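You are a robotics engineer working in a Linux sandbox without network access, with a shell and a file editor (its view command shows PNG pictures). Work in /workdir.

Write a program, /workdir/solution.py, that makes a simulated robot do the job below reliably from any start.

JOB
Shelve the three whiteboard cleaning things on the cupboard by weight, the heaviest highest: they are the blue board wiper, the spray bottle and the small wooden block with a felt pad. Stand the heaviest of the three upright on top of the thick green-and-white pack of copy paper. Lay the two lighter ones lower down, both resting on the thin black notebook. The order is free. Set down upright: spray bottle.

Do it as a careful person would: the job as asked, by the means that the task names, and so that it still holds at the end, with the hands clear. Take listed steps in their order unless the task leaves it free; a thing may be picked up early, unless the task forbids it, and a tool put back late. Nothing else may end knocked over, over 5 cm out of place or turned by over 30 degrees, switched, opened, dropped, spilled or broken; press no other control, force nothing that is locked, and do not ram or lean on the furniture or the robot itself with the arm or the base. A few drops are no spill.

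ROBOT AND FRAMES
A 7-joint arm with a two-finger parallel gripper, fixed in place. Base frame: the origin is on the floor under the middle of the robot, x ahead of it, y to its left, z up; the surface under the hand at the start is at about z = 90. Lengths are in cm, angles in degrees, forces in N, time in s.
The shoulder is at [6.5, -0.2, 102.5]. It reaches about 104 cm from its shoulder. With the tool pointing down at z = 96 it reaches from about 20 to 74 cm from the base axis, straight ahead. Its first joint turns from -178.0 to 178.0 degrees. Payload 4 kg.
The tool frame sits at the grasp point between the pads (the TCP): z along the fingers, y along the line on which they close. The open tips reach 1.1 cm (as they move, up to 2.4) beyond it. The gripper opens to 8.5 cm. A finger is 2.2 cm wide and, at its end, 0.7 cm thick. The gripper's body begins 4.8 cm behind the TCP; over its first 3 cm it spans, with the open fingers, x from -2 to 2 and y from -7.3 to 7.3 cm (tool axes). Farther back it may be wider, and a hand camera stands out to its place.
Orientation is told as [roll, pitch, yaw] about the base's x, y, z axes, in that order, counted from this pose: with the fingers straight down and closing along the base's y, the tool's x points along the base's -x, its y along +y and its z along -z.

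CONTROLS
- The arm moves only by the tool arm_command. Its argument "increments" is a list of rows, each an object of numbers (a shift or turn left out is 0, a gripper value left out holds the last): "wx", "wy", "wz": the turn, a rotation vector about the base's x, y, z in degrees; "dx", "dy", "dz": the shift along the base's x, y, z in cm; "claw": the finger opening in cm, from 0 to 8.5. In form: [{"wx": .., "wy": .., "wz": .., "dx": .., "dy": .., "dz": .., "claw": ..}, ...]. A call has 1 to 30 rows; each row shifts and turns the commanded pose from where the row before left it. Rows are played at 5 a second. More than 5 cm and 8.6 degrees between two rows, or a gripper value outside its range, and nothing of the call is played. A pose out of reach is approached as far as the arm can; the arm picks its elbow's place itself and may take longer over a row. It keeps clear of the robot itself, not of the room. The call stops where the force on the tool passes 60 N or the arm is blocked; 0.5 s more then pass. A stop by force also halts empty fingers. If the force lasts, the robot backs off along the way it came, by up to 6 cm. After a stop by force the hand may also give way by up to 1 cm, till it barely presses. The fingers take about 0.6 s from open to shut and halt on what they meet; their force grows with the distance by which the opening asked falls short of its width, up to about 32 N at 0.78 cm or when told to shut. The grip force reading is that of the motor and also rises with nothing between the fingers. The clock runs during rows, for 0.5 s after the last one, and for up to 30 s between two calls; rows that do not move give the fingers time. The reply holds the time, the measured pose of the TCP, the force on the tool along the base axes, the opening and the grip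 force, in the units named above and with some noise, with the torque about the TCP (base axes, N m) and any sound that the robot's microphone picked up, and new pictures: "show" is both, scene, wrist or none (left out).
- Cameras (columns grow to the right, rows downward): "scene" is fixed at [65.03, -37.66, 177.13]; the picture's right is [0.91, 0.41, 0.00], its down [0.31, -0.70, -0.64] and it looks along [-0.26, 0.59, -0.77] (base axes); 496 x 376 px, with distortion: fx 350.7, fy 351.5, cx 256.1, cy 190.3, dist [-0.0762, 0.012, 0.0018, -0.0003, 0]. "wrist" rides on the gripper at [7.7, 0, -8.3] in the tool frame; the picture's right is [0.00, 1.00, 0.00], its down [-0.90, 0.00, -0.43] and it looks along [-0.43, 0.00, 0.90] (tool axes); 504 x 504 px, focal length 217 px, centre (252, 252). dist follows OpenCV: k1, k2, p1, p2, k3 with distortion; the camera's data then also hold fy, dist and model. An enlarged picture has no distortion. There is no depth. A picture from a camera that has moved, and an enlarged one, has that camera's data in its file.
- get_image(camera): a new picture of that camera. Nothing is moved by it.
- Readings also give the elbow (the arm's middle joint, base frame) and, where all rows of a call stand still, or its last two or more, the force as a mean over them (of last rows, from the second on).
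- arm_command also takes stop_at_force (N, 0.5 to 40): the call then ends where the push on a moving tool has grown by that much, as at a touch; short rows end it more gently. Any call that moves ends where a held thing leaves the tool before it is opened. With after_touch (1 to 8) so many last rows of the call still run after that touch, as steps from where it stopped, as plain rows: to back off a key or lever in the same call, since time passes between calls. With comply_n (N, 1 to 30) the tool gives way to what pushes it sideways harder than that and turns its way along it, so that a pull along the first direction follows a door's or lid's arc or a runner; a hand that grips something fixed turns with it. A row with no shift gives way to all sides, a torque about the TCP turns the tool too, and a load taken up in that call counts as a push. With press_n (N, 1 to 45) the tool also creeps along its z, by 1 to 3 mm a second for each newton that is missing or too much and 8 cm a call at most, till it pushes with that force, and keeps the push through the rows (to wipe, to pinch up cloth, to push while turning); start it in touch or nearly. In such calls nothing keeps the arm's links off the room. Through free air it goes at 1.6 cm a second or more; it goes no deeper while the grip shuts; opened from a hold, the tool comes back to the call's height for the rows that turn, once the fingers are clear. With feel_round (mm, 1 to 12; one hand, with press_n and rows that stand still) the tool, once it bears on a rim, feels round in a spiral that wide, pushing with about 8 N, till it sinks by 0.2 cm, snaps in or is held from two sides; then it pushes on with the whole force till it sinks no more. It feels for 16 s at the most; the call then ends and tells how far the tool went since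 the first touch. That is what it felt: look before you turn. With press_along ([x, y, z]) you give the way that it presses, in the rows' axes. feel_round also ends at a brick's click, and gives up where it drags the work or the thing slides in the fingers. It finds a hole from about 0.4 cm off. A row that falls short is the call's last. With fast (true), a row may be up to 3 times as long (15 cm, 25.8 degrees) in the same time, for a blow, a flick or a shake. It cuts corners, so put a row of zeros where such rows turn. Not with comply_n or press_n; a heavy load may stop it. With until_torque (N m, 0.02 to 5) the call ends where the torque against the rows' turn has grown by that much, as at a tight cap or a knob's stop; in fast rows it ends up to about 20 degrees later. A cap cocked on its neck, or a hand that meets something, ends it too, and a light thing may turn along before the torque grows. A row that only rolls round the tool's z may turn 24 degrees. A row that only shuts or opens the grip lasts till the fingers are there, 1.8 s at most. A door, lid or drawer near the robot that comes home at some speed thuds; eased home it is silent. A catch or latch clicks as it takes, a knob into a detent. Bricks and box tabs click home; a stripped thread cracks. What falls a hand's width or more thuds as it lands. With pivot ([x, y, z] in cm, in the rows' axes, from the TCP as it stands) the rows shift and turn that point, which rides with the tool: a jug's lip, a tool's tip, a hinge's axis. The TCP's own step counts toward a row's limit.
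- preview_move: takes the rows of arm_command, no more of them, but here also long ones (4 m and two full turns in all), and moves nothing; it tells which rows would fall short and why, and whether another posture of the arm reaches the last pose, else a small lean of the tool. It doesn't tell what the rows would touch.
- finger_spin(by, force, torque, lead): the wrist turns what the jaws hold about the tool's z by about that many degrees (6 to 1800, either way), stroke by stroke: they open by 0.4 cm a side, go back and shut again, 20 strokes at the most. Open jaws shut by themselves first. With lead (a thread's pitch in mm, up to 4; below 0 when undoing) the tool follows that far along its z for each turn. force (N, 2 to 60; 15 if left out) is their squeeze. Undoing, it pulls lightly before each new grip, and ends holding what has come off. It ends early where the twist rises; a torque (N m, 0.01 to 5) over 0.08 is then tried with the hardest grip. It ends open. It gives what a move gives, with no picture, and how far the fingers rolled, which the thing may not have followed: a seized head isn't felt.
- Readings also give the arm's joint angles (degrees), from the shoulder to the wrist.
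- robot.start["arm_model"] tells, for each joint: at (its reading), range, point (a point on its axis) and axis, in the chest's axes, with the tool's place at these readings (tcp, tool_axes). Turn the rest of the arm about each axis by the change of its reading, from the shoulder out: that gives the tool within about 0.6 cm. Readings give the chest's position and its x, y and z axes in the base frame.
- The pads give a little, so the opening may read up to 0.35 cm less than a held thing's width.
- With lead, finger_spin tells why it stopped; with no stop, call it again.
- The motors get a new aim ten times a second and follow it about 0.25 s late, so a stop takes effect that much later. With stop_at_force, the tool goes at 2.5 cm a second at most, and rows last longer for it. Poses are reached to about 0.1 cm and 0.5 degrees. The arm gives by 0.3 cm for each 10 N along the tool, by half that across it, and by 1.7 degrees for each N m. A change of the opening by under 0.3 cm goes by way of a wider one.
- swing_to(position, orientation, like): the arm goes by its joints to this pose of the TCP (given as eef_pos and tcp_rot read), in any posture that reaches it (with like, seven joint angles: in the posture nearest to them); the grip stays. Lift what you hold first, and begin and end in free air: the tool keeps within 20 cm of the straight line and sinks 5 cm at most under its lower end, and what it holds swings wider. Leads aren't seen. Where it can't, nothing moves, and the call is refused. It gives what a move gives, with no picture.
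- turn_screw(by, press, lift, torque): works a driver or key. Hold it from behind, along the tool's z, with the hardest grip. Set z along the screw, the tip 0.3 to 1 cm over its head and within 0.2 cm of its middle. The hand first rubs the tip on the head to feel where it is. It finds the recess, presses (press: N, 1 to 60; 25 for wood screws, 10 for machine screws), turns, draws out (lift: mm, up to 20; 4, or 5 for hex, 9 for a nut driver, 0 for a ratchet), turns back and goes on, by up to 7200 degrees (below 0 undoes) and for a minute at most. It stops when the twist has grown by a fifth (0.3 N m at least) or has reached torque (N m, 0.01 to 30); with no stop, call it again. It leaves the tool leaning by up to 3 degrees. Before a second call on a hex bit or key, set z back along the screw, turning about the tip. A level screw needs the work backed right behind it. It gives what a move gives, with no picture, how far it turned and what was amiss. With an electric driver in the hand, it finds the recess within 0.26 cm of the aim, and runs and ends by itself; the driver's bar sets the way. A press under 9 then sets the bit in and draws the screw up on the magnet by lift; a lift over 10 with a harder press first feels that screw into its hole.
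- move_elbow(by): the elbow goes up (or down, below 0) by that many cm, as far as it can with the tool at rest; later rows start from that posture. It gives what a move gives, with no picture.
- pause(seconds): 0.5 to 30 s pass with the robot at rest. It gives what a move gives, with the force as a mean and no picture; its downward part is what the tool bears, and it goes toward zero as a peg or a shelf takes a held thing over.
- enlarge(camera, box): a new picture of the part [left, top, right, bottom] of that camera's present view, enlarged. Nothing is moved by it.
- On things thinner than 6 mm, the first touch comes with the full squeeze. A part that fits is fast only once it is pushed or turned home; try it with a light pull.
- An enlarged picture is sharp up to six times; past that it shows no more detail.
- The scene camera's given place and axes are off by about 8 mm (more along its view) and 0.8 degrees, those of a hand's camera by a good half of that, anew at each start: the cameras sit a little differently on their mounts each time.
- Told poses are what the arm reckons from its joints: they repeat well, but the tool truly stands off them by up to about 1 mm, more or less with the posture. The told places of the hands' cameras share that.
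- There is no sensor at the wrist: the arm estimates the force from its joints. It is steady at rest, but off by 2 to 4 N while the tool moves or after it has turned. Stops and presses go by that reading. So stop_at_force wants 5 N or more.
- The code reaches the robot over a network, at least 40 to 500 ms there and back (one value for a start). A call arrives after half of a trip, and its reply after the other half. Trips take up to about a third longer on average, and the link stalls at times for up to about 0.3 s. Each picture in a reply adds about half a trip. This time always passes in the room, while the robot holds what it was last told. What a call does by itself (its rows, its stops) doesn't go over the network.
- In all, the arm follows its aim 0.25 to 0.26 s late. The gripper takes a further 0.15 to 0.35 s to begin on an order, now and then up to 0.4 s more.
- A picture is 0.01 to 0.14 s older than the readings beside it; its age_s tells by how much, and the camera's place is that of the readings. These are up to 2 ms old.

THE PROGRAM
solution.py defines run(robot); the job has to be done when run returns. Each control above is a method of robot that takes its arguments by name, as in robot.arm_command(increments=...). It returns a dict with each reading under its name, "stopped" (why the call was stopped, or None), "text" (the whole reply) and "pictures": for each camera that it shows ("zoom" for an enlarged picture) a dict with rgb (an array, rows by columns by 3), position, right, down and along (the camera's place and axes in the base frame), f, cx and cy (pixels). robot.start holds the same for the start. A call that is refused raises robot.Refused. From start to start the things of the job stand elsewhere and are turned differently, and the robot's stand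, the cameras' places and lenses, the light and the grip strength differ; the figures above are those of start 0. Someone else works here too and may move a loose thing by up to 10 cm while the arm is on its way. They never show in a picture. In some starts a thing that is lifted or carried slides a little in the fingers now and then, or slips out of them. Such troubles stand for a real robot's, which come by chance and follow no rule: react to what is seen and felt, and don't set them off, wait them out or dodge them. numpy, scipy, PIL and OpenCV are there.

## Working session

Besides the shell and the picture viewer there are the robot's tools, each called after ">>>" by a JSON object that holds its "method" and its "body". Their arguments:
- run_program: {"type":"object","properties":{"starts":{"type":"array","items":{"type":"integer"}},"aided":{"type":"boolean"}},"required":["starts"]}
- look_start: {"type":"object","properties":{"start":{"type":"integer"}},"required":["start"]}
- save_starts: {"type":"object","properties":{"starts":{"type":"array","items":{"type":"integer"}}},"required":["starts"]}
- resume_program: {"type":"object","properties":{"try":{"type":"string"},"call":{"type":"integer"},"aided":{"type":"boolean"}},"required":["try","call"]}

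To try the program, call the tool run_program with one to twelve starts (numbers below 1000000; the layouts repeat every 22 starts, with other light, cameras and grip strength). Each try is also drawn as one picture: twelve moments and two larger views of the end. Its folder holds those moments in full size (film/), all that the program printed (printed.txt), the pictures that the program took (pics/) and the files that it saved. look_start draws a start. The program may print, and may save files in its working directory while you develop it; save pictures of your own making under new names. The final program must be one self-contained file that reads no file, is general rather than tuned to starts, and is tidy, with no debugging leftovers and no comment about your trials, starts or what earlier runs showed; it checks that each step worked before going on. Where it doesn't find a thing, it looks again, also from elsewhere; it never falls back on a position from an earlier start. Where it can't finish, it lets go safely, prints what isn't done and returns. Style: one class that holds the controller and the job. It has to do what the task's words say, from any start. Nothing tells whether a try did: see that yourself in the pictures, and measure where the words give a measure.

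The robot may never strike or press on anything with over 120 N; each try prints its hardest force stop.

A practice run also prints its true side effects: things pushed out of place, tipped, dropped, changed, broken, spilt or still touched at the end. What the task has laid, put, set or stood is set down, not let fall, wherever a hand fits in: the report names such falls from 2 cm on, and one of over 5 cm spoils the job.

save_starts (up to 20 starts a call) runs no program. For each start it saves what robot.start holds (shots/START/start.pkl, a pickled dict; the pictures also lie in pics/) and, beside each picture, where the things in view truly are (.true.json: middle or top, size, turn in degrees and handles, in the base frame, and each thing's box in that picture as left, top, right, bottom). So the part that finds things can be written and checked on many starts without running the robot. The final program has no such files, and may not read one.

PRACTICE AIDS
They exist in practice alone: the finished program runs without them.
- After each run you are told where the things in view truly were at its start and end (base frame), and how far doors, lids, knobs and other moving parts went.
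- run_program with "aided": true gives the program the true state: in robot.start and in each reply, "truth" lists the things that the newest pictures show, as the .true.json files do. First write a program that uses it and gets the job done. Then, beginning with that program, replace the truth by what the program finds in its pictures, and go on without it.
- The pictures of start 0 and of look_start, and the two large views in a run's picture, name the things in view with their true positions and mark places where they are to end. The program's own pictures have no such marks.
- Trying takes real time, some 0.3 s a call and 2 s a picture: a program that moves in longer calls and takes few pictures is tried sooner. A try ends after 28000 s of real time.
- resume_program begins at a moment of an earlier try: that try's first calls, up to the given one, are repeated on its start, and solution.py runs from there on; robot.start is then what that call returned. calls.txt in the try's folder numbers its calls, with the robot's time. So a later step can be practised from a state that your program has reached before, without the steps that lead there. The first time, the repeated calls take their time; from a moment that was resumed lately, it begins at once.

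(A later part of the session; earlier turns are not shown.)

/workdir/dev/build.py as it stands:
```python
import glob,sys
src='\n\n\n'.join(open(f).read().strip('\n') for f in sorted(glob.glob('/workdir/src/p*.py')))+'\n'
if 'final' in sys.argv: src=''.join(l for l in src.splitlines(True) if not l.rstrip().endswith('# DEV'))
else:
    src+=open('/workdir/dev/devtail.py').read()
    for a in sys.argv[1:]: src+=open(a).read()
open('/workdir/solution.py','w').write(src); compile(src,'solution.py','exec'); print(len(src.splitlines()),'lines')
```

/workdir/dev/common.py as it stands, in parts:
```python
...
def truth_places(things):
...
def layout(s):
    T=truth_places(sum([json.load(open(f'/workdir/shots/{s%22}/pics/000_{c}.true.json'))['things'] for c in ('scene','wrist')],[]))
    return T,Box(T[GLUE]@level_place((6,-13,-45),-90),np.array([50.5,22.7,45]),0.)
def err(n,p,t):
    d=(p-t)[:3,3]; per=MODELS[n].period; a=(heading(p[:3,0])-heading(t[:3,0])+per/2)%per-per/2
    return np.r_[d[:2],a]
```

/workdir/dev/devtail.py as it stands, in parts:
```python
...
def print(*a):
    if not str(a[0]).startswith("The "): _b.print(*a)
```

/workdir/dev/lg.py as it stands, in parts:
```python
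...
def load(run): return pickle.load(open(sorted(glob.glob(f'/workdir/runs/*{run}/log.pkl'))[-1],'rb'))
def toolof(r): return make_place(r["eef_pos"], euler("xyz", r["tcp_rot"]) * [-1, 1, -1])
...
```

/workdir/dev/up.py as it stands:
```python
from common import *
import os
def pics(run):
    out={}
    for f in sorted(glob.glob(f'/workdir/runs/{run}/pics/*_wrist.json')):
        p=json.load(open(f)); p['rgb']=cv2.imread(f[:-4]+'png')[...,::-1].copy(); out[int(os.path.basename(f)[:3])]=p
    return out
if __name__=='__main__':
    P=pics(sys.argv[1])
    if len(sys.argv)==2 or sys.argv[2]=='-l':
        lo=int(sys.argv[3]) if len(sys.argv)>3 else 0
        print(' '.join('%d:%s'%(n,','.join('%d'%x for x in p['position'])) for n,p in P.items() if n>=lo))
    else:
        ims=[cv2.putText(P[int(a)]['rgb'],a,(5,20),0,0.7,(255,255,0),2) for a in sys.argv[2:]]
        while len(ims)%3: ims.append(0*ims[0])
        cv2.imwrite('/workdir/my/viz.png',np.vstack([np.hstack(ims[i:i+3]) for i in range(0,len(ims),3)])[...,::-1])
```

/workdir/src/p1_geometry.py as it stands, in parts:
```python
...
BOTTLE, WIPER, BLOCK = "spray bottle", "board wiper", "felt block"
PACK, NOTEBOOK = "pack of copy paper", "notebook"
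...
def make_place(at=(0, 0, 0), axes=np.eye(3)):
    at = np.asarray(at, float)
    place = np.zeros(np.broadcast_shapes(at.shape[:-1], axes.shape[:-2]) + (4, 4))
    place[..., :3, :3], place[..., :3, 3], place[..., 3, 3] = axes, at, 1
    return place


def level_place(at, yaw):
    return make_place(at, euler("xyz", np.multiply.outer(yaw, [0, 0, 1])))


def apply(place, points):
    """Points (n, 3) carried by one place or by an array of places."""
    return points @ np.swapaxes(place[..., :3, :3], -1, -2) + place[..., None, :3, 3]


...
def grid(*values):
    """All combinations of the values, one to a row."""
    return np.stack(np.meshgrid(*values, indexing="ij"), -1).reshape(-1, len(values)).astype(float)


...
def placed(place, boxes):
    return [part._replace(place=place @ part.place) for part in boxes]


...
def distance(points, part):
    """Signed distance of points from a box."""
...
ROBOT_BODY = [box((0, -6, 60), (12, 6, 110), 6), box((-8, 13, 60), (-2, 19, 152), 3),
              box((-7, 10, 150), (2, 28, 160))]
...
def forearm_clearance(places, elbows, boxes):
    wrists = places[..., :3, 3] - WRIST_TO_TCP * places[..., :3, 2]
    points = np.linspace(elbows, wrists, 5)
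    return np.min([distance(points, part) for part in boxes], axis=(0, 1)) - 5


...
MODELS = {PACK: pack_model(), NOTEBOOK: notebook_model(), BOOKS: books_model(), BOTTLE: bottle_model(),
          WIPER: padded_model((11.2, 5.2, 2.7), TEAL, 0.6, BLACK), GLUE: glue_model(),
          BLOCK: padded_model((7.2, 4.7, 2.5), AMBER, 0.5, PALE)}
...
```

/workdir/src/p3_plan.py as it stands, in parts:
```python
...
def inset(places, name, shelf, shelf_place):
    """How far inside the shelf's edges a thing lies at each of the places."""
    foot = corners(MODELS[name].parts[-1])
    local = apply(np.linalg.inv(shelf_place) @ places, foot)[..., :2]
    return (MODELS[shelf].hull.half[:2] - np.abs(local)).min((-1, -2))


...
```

```bash
cd /workdir/dev; cat > chk.py <<'E'
from lg import *
for f in sorted(sum([glob.glob(f'/workdir/runs/{a}*/log.pkl') for a in sys.argv[1:]],[])):
    L=pickle.load(open(f,'rb')); n=-1; T=layout(int(f.split('start')[1][:-8]))[0]; first=None; mast=(99,0); j3=0; finds=[]
    for name,k,r,t in L:
        if name=='trace':
            if k[0]=='grip' and first is None: first={x:err(x,p,T[x]) for x,p in r['places'].items()}
            if k[0]=='find' and first: finds.append('%d:%s%s'%(n,k[1][:4],'?' if k[2] is None else ''))
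            S=r; continue
        n+=1
        if 'truth' in r and first: T.update(truth_places(r['truth']))
        if 'eef_pos' in r:
            mast=min(mast,(round(float(forearm_clearance(toolof(r)[None],np.array([r['elbow']]),ROBOT_BODY[1:])[0]),1),n)); j3=max(j3,abs(r['joint angles'][2]))
    end={x:err(x,p,T[x]) for x,p in S['places'].items()}
    def worst(E):
        a=max(E,key=lambda x:np.hypot(*E[x][:2])); b=max(E,key=lambda x:abs(E[x][2])); return '%s %.1f, %s %.0f°'%(a[:5],np.hypot(*E[a][:2]),b[:5],E[b][2])
    print(f.split('/')[3],'first',worst(first),'| end',worst(end),'| mast',mast,'j3',j3,*finds,S['lost'] or '')
E
python3 chk.py 029
```

```text
029_start257 first pack  0.4, spray 3° | end pack  0.4, felt  1° | mast (5.1, 11) j3 74.3 85:boar 
029_start264 first books 0.6, spray 2° | end pack  0.5, books 2° | mast (3.0, 20) j3 36.6 92:felt 
029_start270 first pack  0.7, books 3° | end books 0.4, felt  1° | mast (6.8, 79) j3 36.4 
029_start314 first pack  0.7, spray -3° | end pack  0.5, spray -2° | mast (5.5, 18) j3 78.2 60:spra 102:boar 135:boar 
```

```bash
cd /workdir; cp -r src src_bak029; python3 dev/build.py final; python3 dev/lint.py; cp solution.py dev/final_v2.py
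```

```text
1429 lines
unused run
```

>>> {"method": "run_program", "body": {"starts": [319,320,321,322,323,324,325,326,327,328,329]}}

```text
start 319: the program ran to its end; ended at 257 s after 133 calls; force stops 0; side effects: none; picture: runs/030_start319/film.png
truly, at the start (base frame, cm): alcohol spray bottle middle [24.0, 53.6, 101.2], turned -135.0 degrees; ream of paper middle [62.1, 20.9, 92.6], turned 109.0 degrees; felt cleaning block middle [22.2, 35.9, 91.2], turned 73.0 degrees; notebook middle [42.4, 44.4, 90.6], turned 140.0 degrees; board wiper middle [5.9, 45.4, 91.3], turned 86.0 degrees; glue stick middle [19.3, 44.8, 94.8], turned 45.0 degrees; alcohol spray bottle trigger middle [26.2, 55.7, 108.0], turned to -0.0 degrees (shut 0.0, open 20.0); book middle [15.4, 61.4, 101.7], turned -45.0 degrees; book middle [12.7, 64.1, 101.7], turned -45.0 degrees; book middle [10.1, 66.7, 101.7], turned -45.0 degrees
truly, at the end (base frame, cm): alcohol spray bottle middle [63.5, 20.3, 106.4], turned 168.0 degrees; ream of paper middle [62.1, 20.9, 92.6], turned 109.0 degrees; felt cleaning block middle [43.8, 48.3, 92.5], turned -176.0 degrees; notebook middle [42.4, 44.4, 90.6], turned 140.0 degrees; board wiper middle [39.4, 40.4, 92.6], turned -39.0 degrees; alcohol spray bottle trigger middle [66.5, 19.7, 113.2], turned to -0.0 degrees (shut 0.0, open 20.0)
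truly, parts that move: alcohol spray bottle trigger turns from 0 (shut) to 20 (open) degrees: -0 at the start, -0 to -0 on the way, -0 at the end; left cupboard door slides from 0 (shut) to 335 (open) mm: 0 at the start, 0 to 0 on the way, 0 at the end
Setback: the felt block is no longer where it was
The spray bottle is on the pack of copy paper.
The board wiper is on the notebook.
The felt block is on the notebook.

start 320: the program ran to its end; ended at 219 s after 113 calls; force stops 0; side effects: none; picture: runs/030_start320/film.png
truly, at the start (base frame, cm): alcohol spray bottle middle [54.7, 37.2, 101.2], turned -112.0 degrees; ream of paper middle [66.3, 5.3, 92.6], turned 62.0 degrees; felt cleaning block middle [20.9, 38.5, 91.2], turned 72.0 degrees; notebook middle [42.9, 19.6, 90.6], turned -35.0 degrees; board wiper middle [32.4, 52.9, 91.3], turned -123.0 degrees; glue stick middle [29.9, 41.2, 94.8], turned 45.0 degrees; book middle [26.0, 57.9, 101.7], turned -45.0 degrees; book middle [23.3, 60.5, 101.7], turned -45.0 degrees; alcohol spray bottle trigger middle [55.9, 40.0, 108.0], turned to -0.0 degrees (shut 0.0, open 20.0); book middle [20.7, 63.1, 101.7], turned -45.0 degrees
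truly, at the end (base frame, cm): alcohol spray bottle middle [67.2, 4.6, 106.4], turned -178.0 degrees; ream of paper middle [66.3, 5.3, 92.6], turned 62.0 degrees; felt cleaning block middle [43.7, 24.0, 92.5], turned 56.0 degrees; notebook middle [42.9, 19.6, 90.6], turned -35.0 degrees; board wiper middle [40.4, 15.3, 92.6], turned 146.0 degrees; book middle [20.7, 63.1, 101.7], turned -45.0 degrees; book middle [23.3, 60.5, 101.7], turned -45.0 degrees; book middle [26.0, 57.9, 101.7], turned -45.0 degrees; glue stick middle [29.9, 41.2, 94.8], turned 45.0 degrees
truly, parts that move: alcohol spray bottle trigger turns from 0 (shut) to 20 (open) degrees: -0 at the start, -0 to -0 on the way, -0 at the end
The spray bottle is on the pack of copy paper.
The board wiper is on the notebook.
The felt block is on the notebook.

start 321: the program ran to its end; ended at 246 s after 119 calls; force stops 0; side effects: none; picture: runs/030_start321/film.png
truly, at the start (base frame, cm): alcohol spray bottle middle [67.3, 14.5, 101.2], turned -5.0 degrees; ream of paper middle [41.6, -36.5, 92.6], turned 159.0 degrees; felt cleaning block middle [35.3, 20.9, 91.2], turned -15.0 degrees; notebook middle [60.8, -7.4, 90.6], turned 97.0 degrees; board wiper middle [33.2, 35.3, 91.3], turned 45.0 degrees; book middle [54.3, 27.6, 101.7], turned -90.0 degrees; alcohol spray bottle trigger middle [64.2, 14.7, 108.0], turned to -0.0 degrees (shut 0.0, open 20.0); book middle [54.3, 31.3, 101.7], turned -90.0 degrees; glue stick middle [45.3, 13.0, 94.8], turned 0.0 degrees; book middle [54.3, 35.0, 101.7], turned -90.0 degrees
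truly, at the end (base frame, cm): alcohol spray bottle middle [41.5, -35.4, 106.4], turned -66.0 degrees; ream of paper middle [41.6, -36.5, 92.6], turned 159.0 degrees; felt cleaning block middle [64.5, -4.7, 92.5], turned 5.0 degrees; notebook middle [60.8, -7.4, 90.6], turned 97.0 degrees; board wiper middle [55.8, -7.7, 92.6], turned -84.0 degrees; book middle [54.3, 35.0, 101.7], turned -90.0 degrees; book middle [54.3, 31.3, 101.7], turned -90.0 degrees; book middle [54.3, 27.6, 101.7], turned -90.0 degrees; glue stick middle [45.3, 13.0, 94.8], turned 0.0 degrees
truly, parts that move: alcohol spray bottle trigger turns from 0 (shut) to 20 (open) degrees: -0 at the start, -0 to -0 on the way, -0 at the end; left cupboard door slides from 0 (shut) to 335 (open) mm: 0 at the start, 0 to 0 on the way, 0 at the end
The spray bottle is on the pack of copy paper.
The board wiper is on the notebook.
The felt block is on the notebook.

start 322: the program ran to its end; ended at 686 s after 294 calls; force stops 0; side effects: none; picture: runs/030_start322/film.png
truly, at the start (base frame, cm): alcohol spray bottle middle [33.1, 48.7, 101.2], turned -132.0 degrees; ream of paper middle [68.7, 16.0, 92.6], turned 146.0 degrees; felt cleaning block middle [18.4, 33.9, 91.2], turned 45.0 degrees; notebook middle [43.4, 32.4, 90.6], turned -34.0 degrees; board wiper middle [7.5, 39.2, 91.3], turned 110.0 degrees; glue stick middle [22.8, 41.2, 94.8], turned 45.0 degrees; alcohol spray bottle trigger middle [35.1, 51.0, 108.0], turned to -0.0 degrees (shut 0.0, open 20.0); book middle [18.9, 57.9, 101.7], turned -45.0 degrees; book middle [16.3, 60.5, 101.7], turned -45.0 degrees; book middle [13.7, 63.1, 101.7], turned -45.0 degrees
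truly, at the end (base frame, cm): alcohol spray bottle middle [69.8, 16.0, 106.4], turned 176.0 degrees; ream of paper middle [68.7, 16.0, 92.6], turned 146.0 degrees; felt cleaning block middle [42.1, 27.7, 92.5], turned -19.0 degrees; notebook middle [43.4, 32.4, 90.6], turned -34.0 degrees; board wiper middle [46.5, 36.4, 92.6], turned 146.0 degrees; book middle [18.4, 58.4, 101.7], turned -42.0 degrees; glue stick middle [22.8, 41.2, 94.8], turned 45.0 degrees; book middle [16.1, 60.7, 101.7], turned -43.0 degrees; book middle [13.7, 63.1, 101.7], turned -45.0 degrees
truly, parts that move: alcohol spray bottle trigger turns from 0 (shut) to 20 (open) degrees: -0 at the start, -0 to -0 on the way, -0 at the end; left cupboard door slides from 0 (shut) to 335 (open) mm: 0 at the start, 0 to 0 on the way, 0 at the end
Setback: the spray bottle slipped out of the fingers
Setback: the spray bottle slipped out of the fingers
Setback: the board wiper slipped out of the fingers
Setback: the felt block slipped out of the fingers
The spray bottle is on the pack of copy paper.
The board wiper is on the notebook.
The felt block is on the notebook.

start 323: the program ran to its end; ended at 305 s after 148 calls; force stops 0; side effects: none; picture: runs/030_start323/film.png
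truly, at the start (base frame, cm): alcohol spray bottle middle [45.3, 60.5, 101.2], turned -39.0 degrees; ream of paper middle [62.4, 18.1, 92.6], turned -129.0 degrees; felt cleaning block middle [34.5, 52.6, 91.2], turned -87.0 degrees; notebook middle [40.2, 32.1, 90.6], turned 149.0 degrees; board wiper middle [9.6, 53.2, 91.3], turned 134.0 degrees; glue stick middle [26.4, 44.8, 94.8], turned 45.0 degrees; book middle [22.4, 61.4, 101.7], turned -45.0 degrees; book middle [19.8, 64.1, 101.7], turned -45.0 degrees; alcohol spray bottle trigger middle [42.9, 62.4, 108.0], turned to -0.0 degrees (shut 0.0, open 20.0); book middle [17.2, 66.7, 101.7], turned -45.0 degrees
truly, at the end (base frame, cm): alcohol spray bottle middle [62.9, 19.5, 106.4], turned -115.0 degrees; ream of paper middle [62.4, 18.1, 92.6], turned -129.0 degrees; felt cleaning block middle [39.5, 27.5, 92.5], turned -120.0 degrees; notebook middle [40.2, 32.1, 90.6], turned 149.0 degrees; board wiper middle [42.5, 36.4, 92.6], turned 149.0 degrees; book middle [22.4, 61.4, 101.7], turned -45.0 degrees; book middle [19.8, 64.1, 101.7], turned -45.0 degrees; book middle [17.2, 66.7, 101.7], turned -45.0 degrees; glue stick middle [26.4, 44.8, 94.8], turned 45.0 degrees
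truly, parts that move: alcohol spray bottle trigger turns from 0 (shut) to 20 (open) degrees: -0 at the start, -0 to -0 on the way, -0 at the end; left cupboard door slides from 0 (shut) to 335 (open) mm: 0 at the start, 0 to 0 on the way, 0 at the end
Setback: the board wiper is no longer where it was
The spray bottle is on the pack of copy paper.
The board wiper is on the notebook.
The felt block is on the notebook.

start 324: the program ran to its end; ended at 300 s after 155 calls; force stops 0; side effects: none; picture: runs/030_start324/film.png
truly, at the start (base frame, cm): alcohol spray bottle middle [42.8, 59.6, 101.2], turned -147.0 degrees; ream of paper middle [61.2, 6.8, 92.6], turned -104.0 degrees; felt cleaning block middle [18.4, 41.7, 91.2], turned -34.0 degrees; notebook middle [39.3, 34.4, 90.6], turned 150.0 degrees; board wiper middle [6.4, 53.7, 91.3], turned -88.0 degrees; glue stick middle [26.4, 44.8, 94.8], turned 45.0 degrees; book middle [22.4, 61.4, 101.7], turned -45.0 degrees; book middle [19.8, 64.1, 101.7], turned -45.0 degrees; book middle [17.2, 66.7, 101.7], turned -45.0 degrees; alcohol spray bottle trigger middle [45.4, 61.3, 108.0], turned to -0.0 degrees (shut 0.0, open 20.0)
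truly, at the end (base frame, cm): alcohol spray bottle middle [62.3, 6.9, 106.4], turned 166.0 degrees; ream of paper middle [61.2, 6.8, 92.6], turned -104.0 degrees; felt cleaning block middle [40.9, 40.3, 92.5], turned -31.0 degrees; notebook middle [39.3, 34.4, 90.6], turned 150.0 degrees; board wiper middle [36.7, 30.1, 92.6], turned 151.0 degrees; glue stick middle [26.4, 44.8, 94.8], turned 45.0 degrees; book middle [22.4, 61.4, 101.7], turned -45.0 degrees; book middle [19.8, 64.1, 101.7], turned -45.0 degrees; book middle [17.2, 66.7, 101.7], turned -45.0 degrees
truly, parts that move: alcohol spray bottle trigger turns from 0 (shut) to 20 (open) degrees: -0 at the start, -0 to -0 on the way, -0 at the end
Setback: the board wiper is no longer where it was
Setback: the board wiper slipped out of the fingers
The spray bottle is on the pack of copy paper.
The board wiper is on the notebook.
The felt block is on the notebook.

start 325: the program ran to its end; ended at 252 s after 121 calls; force stops 0; side effects: none; picture: runs/030_start325/film.png
truly, at the start (base frame, cm): alcohol spray bottle middle [39.2, 59.6, 101.2], turned -138.0 degrees; ream of paper middle [63.8, 3.8, 92.6], turned -39.0 degrees; felt cleaning block middle [22.8, 37.3, 91.2], turned -112.0 degrees; notebook middle [44.3, 33.6, 90.6], turned 180.0 degrees; board wiper middle [12.2, 43.1, 91.3], turned -60.0 degrees; glue stick middle [29.9, 41.2, 94.8], turned 45.0 degrees
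truly, at the end (base frame, cm): alcohol spray bottle middle [65.1, 3.2, 106.4], turned 171.0 degrees; ream of paper middle [63.8, 3.8, 92.6], turned -39.0 degrees; felt cleaning block middle [42.2, 37.2, 92.5], turned -91.0 degrees; notebook middle [44.3, 33.6, 90.6], turned 180.0 degrees; board wiper middle [44.1, 28.5, 92.6], turned 179.0 degrees; alcohol spray bottle trigger middle [68.1, 2.7, 113.2], turned to -0.0 degrees (shut 0.0, open 20.0)
truly, parts that move: alcohol spray bottle trigger turns from 0 (shut) to 20 (open) degrees: -0 at the start, -0 to -0 on the way, -0 at the end
The spray bottle is on the pack of copy paper.
The board wiper is on the notebook.
The felt block is on the notebook.

start 326: the program ran to its end; ended at 356 s after 180 calls; force stops 0; side effects: none; picture: runs/030_start326/film.png
truly, at the start (base frame, cm): alcohol spray bottle middle [53.4, 41.9, 101.2], turned -168.0 degrees; ream of paper middle [62.2, 6.7, 92.6], turned -39.0 degrees; felt cleaning block middle [31.2, 43.2, 91.2], turned -161.0 degrees; notebook middle [41.2, 25.7, 90.6], turned -35.0 degrees; board wiper middle [16.9, 41.1, 91.3], turned 150.0 degrees; book middle [22.4, 54.4, 101.7], turned -45.0 degrees; book middle [19.8, 57.0, 101.7], turned -45.0 degrees; glue stick middle [26.4, 37.7, 94.8], turned 45.0 degrees; book middle [17.2, 59.6, 101.7], turned -45.0 degrees
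truly, at the end (base frame, cm): alcohol spray bottle middle [63.4, 6.1, 106.4], turned 157.0 degrees; ream of paper middle [62.2, 6.7, 92.6], turned -39.0 degrees; felt cleaning block middle [38.7, 19.8, 92.5], turned 144.0 degrees; notebook middle [41.2, 25.7, 90.6], turned -35.0 degrees; board wiper middle [44.1, 29.6, 92.6], turned 145.0 degrees; book middle [22.4, 54.4, 101.7], turned -45.0 degrees; book middle [19.8, 57.0, 101.7], turned -45.0 degrees; book middle [17.2, 59.6, 101.7], turned -45.0 degrees; glue stick middle [26.4, 37.7, 94.8], turned 45.0 degrees
truly, parts that move: alcohol spray bottle trigger turns from 0 (shut) to 20 (open) degrees: -0 at the start, -0 to -0 on the way, -0 at the end
Setback: the spray bottle slipped out of the fingers
Setback: the board wiper slipped out of the fingers
The spray bottle is on the pack of copy paper.
The board wiper is on the notebook.
The felt block is on the notebook.

start 327: the program ran to its end; ended at 275 s after 122 calls; force stops 0; side effects: none; picture: runs/030_start327/film.png
truly, at the start (base frame, cm): alcohol spray bottle middle [42.8, 61.6, 101.2], turned 90.0 degrees; ream of paper middle [60.8, 19.8, 92.6], turned 45.0 degrees; felt cleaning block middle [29.2, 52.1, 91.2], turned 111.0 degrees; notebook middle [36.6, 29.1, 90.6], turned 46.0 degrees; board wiper middle [6.2, 49.4, 91.3], turned 99.0 degrees; glue stick middle [22.9, 48.3, 94.8], turned 45.0 degrees; book middle [18.9, 65.0, 101.7], turned -45.0 degrees; book middle [16.3, 67.6, 101.7], turned -45.0 degrees; alcohol spray bottle trigger middle [42.8, 58.5, 108.0], turned to -0.0 degrees (shut 0.0, open 20.0); book middle [13.7, 70.2, 101.7], turned -45.0 degrees
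truly, at the end (base frame, cm): alcohol spray bottle middle [59.8, 18.7, 106.4], turned 45.0 degrees; ream of paper middle [60.8, 19.8, 92.6], turned 45.0 degrees; felt cleaning block middle [39.8, 26.1, 92.5], turned 45.0 degrees; notebook middle [36.6, 29.1, 90.6], turned 46.0 degrees; board wiper middle [33.2, 32.9, 92.6], turned 46.0 degrees; book middle [18.9, 65.0, 101.7], turned -45.0 degrees; book middle [16.3, 67.6, 101.7], turned -45.0 degrees; book middle [13.7, 70.2, 101.7], turned -45.0 degrees; glue stick middle [22.9, 48.3, 94.8], turned 45.0 degrees
truly, parts that move: alcohol spray bottle trigger turns from 0 (shut) to 20 (open) degrees: -0 at the start, -0 to -0 on the way, -0 at the end
Setback: the board wiper is no longer where it was
The spray bottle is on the pack of copy paper.
The board wiper is on the notebook.
The felt block is on the notebook.

start 328: the program ran to its end; ended at 244 s after 121 calls; force stops 0; side effects: none; picture: runs/030_start328/film.png
truly, at the start (base frame, cm): alcohol spray bottle middle [32.4, 57.6, 101.2], turned 89.0 degrees; ream of paper middle [69.3, 19.5, 92.6], turned -156.0 degrees; felt cleaning block middle [16.7, 44.4, 91.2], turned 90.0 degrees; notebook middle [38.0, 39.5, 90.6], turned 135.0 degrees; board wiper middle [0.7, 65.5, 91.3], turned -46.0 degrees; glue stick middle [26.4, 51.8, 94.8], turned 45.0 degrees; book middle [22.4, 68.5, 101.7], turned -45.0 degrees; book middle [19.8, 71.1, 101.7], turned -45.0 degrees; book middle [17.2, 73.7, 101.7], turned -45.0 degrees
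truly, at the end (base frame, cm): alcohol spray bottle middle [69.4, 19.3, 106.4], turned 39.0 degrees; ream of paper middle [69.3, 19.5, 92.6], turned -156.0 degrees; felt cleaning block middle [41.4, 40.3, 92.5], turned 50.0 degrees; notebook middle [38.0, 39.5, 90.6], turned 135.0 degrees; board wiper middle [34.3, 36.2, 92.6], turned -45.0 degrees; alcohol spray bottle trigger middle [67.1, 17.4, 113.2], turned to -0.0 degrees (shut 0.0, open 20.0)
truly, parts that move: alcohol spray bottle trigger turns from 0 (shut) to 20 (open) degrees: -0 at the start, -0 to -0 on the way, -0 at the end
The spray bottle is on the pack of copy paper.
The board wiper is on the notebook.
The felt block is on the notebook.

start 329: the program ran to its end; ended at 276 s after 127 calls; force stops 0; side effects: none; picture: runs/030_start329/film.png
truly, at the start (base frame, cm): alcohol spray bottle middle [22.3, 52.9, 101.2], turned -56.0 degrees; ream of paper middle [61.9, 14.6, 92.6], turned -44.0 degrees; felt cleaning block middle [12.7, 35.8, 91.2], turned 128.0 degrees; notebook middle [33.7, 29.6, 90.6], turned -33.0 degrees; board wiper middle [-0.3, 52.0, 91.3], turned -163.0 degrees; alcohol spray bottle trigger middle [20.6, 55.4, 108.0], turned to -0.0 degrees (shut 0.0, open 20.0); glue stick middle [19.3, 44.8, 94.8], turned 45.0 degrees; book middle [15.4, 61.4, 101.7], turned -45.0 degrees; book middle [12.7, 64.1, 101.7], turned -45.0 degrees; book middle [10.1, 66.7, 101.7], turned -45.0 degrees
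truly, at the end (base frame, cm): alcohol spray bottle middle [62.6, 15.2, 106.4], turned -149.0 degrees; ream of paper middle [61.9, 14.6, 92.6], turned -44.0 degrees; felt cleaning block middle [29.5, 25.3, 92.5], turned 146.0 degrees; notebook middle [33.7, 29.6, 90.6], turned -33.0 degrees; board wiper middle [36.8, 33.8, 92.6], turned 147.0 degrees; alcohol spray bottle trigger middle [65.3, 16.8, 113.2], turned to -0.0 degrees (shut 0.0, open 20.0)
truly, parts that move: alcohol spray bottle trigger turns from 0 (shut) to 20 (open) degrees: -0 at the start, -0 to -0 on the way, -0 at the end
Setback: the felt block is no longer where it was
The spray bottle is on the pack of copy paper.
The board wiper is on the notebook.
The felt block is on the notebook.
```

View /workdir/runs/030_start322/film.png

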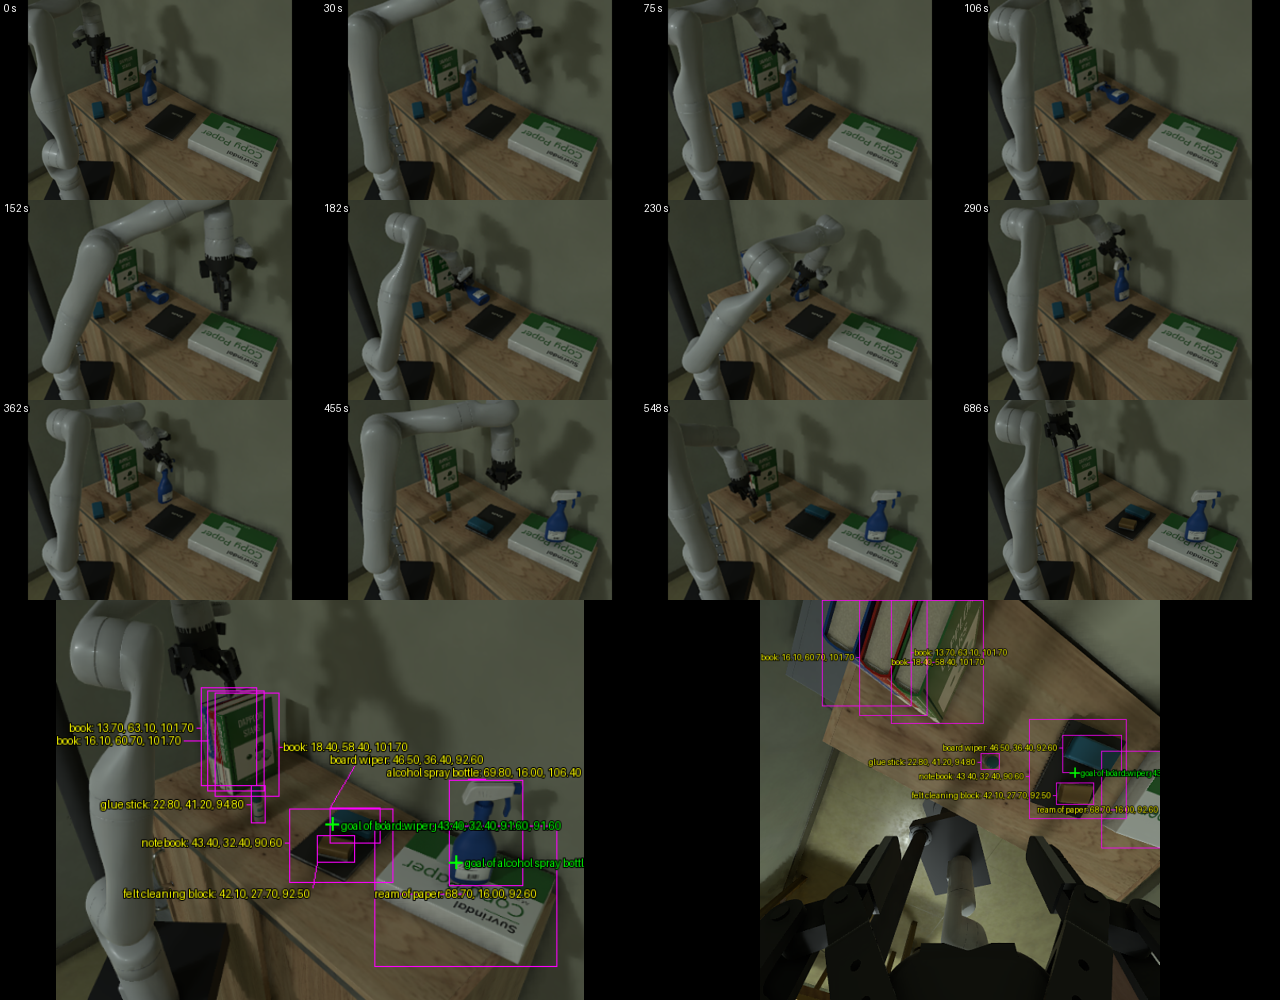

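```bash
cd /workdir/dev; cat > meas.py <<'E'
from common import *
for line in sys.stdin:
    v=list(map(float,line.split())); st=int(v[0]); B,P,K,N,W=[v[1+3*i:4+3*i] for i in range(5)]
    pl=lambda a,d=0: level_place((a[0],a[1],0),a[2]+d)
    gap=min(distance(apply(pl(K),grid(np.linspace(-3.6,3.6,9),np.linspace(-2.35,2.35,7),[1])),placed(pl(W),MODELS[WIPER].parts)[0]))
    print(st,'inside edges: bottle %.1f wiper %.1f block %.1f; gap %.1f'%(inset(pl(B,180)@make_place((-0.85,0,0)),BOTTLE,PACK,pl(P)),inset(pl(W),WIPER,NOTEBOOK,pl(N,90)),inset(pl(K),BLOCK,NOTEBOOK,pl(N,90)),gap))
E
python3 meas.py <<'E'
319 63.5 20.3 168 62.1 20.9 109 43.8 48.3 -176 42.4 44.4 140 39.4 40.4 -39
320 67.2 4.6 -178 66.3 5.3 62 43.7 24.0 56 42.9 19.6 -35 40.4 15.3 146
321 41.5 -35.4 -66 41.6 -36.5 159 64.5 -4.7 5 60.8 -7.4 97 55.8 -7.7 -84
322 69.8 16.0 176 68.7 16.0 146 42.1 27.7 -19 43.4 32.4 -34 46.5 36.4 146
323 62.9 19.5 -115 62.4 18.1 -129 39.5 27.5 -120 40.2 32.1 149 42.5 36.4 149
324 62.3 6.9 166 61.2 6.8 -104 40.9 40.3 -31 39.3 34.4 150 36.7 30.1 151
325 65.1 3.2 171 63.8 3.8 -39 42.2 37.2 -91 44.3 33.6 180 44.1 28.5 179
326 63.4 6.1 157 62.2 6.7 -39 38.7 19.8 144 41.2 25.7 -35 44.1 29.6 145
327 59.8 18.7 45 60.8 19.8 45 39.8 26.1 45 36.6 29.1 46 33.2 32.9 46
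328 69.4 19.3 39 69.3 19.5 -156 41.4 40.3 50 38.0 39.5 135 34.3 36.2 -45
329 62.6 15.2 -149 61.9 14.6 -44 29.5 25.3 146 33.7 29.6 -33 36.8 33.8 147
E
python3 up.py 030_start322 -l 20 | cut -c1-1100
```

```text
319 inside edges: bottle 5.3 wiper 1.7 block 1.9; gap 2.1
320 inside edges: bottle 5.4 wiper 1.5 block 2.8; gap 2.9
321 inside edges: bottle 5.5 wiper 1.6 block 2.8; gap 2.7
322 inside edges: bottle 6.1 wiper 1.7 block 2.0; gap 3.9
323 inside edges: bottle 6.8 wiper 1.8 block 2.6; gap 2.9
324 inside edges: bottle 6.3 wiper 1.9 block 2.2; gap 5.9
325 inside edges: bottle 6.2 wiper 1.8 block 3.1; gap 2.5
326 inside edges: bottle 6.9 wiper 1.9 block 1.8; gap 6.1
327 inside edges: bottle 7.9 wiper 1.6 block 3.7; gap 4.5
328 inside edges: bottle 7.0 wiper 1.7 block 3.1; gap 1.5
329 inside edges: bottle 5.9 wiper 1.7 block 2.2; gap 6.1
20:56,11,138 24:43,28,135 27:30,46,131 31:31,47,129 33:32,48,126 36:33,49,124 38:33,49,122 42:33,49,126 46:37,41,136 49:25,49,134 51:10,58,133 55:27,51,133 58:44,44,133 60:54,23,133 63:64,3,133 67:53,17,125 69:41,31,117 72:28,45,110 75:29,46,107 77:30,46,105 80:31,47,103 82:32,48,100 103:43,37,104 105:41,39,102 114:44,30,99 117:47,27,112 119:38,36,136 123:49,18,134 125:33,38,134 127:17,46,134 131:36,49,131 134:37,50,129 136:38,51,126 139:39,52,124 141:40,53,122 144:40,53,126 148:42,44,136 150:30,45,136 152:17,47,136 155:38,37,136 158:52,14,136 162:45,31,133 164:38,48,131 167:39,48,129 169:39,49,126 171:40,50,124 174:41,51,122 177:41,51,126 179:51,37,129 181:61,27,130 184:71,16,131 189:66,16,136 192:48,25,128 195:28,35,120 197:6,43,111 200:5,43,109 202:5,44,107 204:5,44,104 206:5,44,102 210:5,44,105 212:8,38,108 214:21,34,107 216:33,29,106 219:38,33,116 222:49,24,127 224:56,11,138 227:50,23,138 229:43,35,138 231:31,42,138 233:18,50,138 237:33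,38,125 239:45,22,112 242:45,22,109 244:45,22,107 246:45,22,104 248:45,22,102 252:45,22,105 254:52,32,105 259:52,32,112 262:38,35,112 265:20,36,1
```

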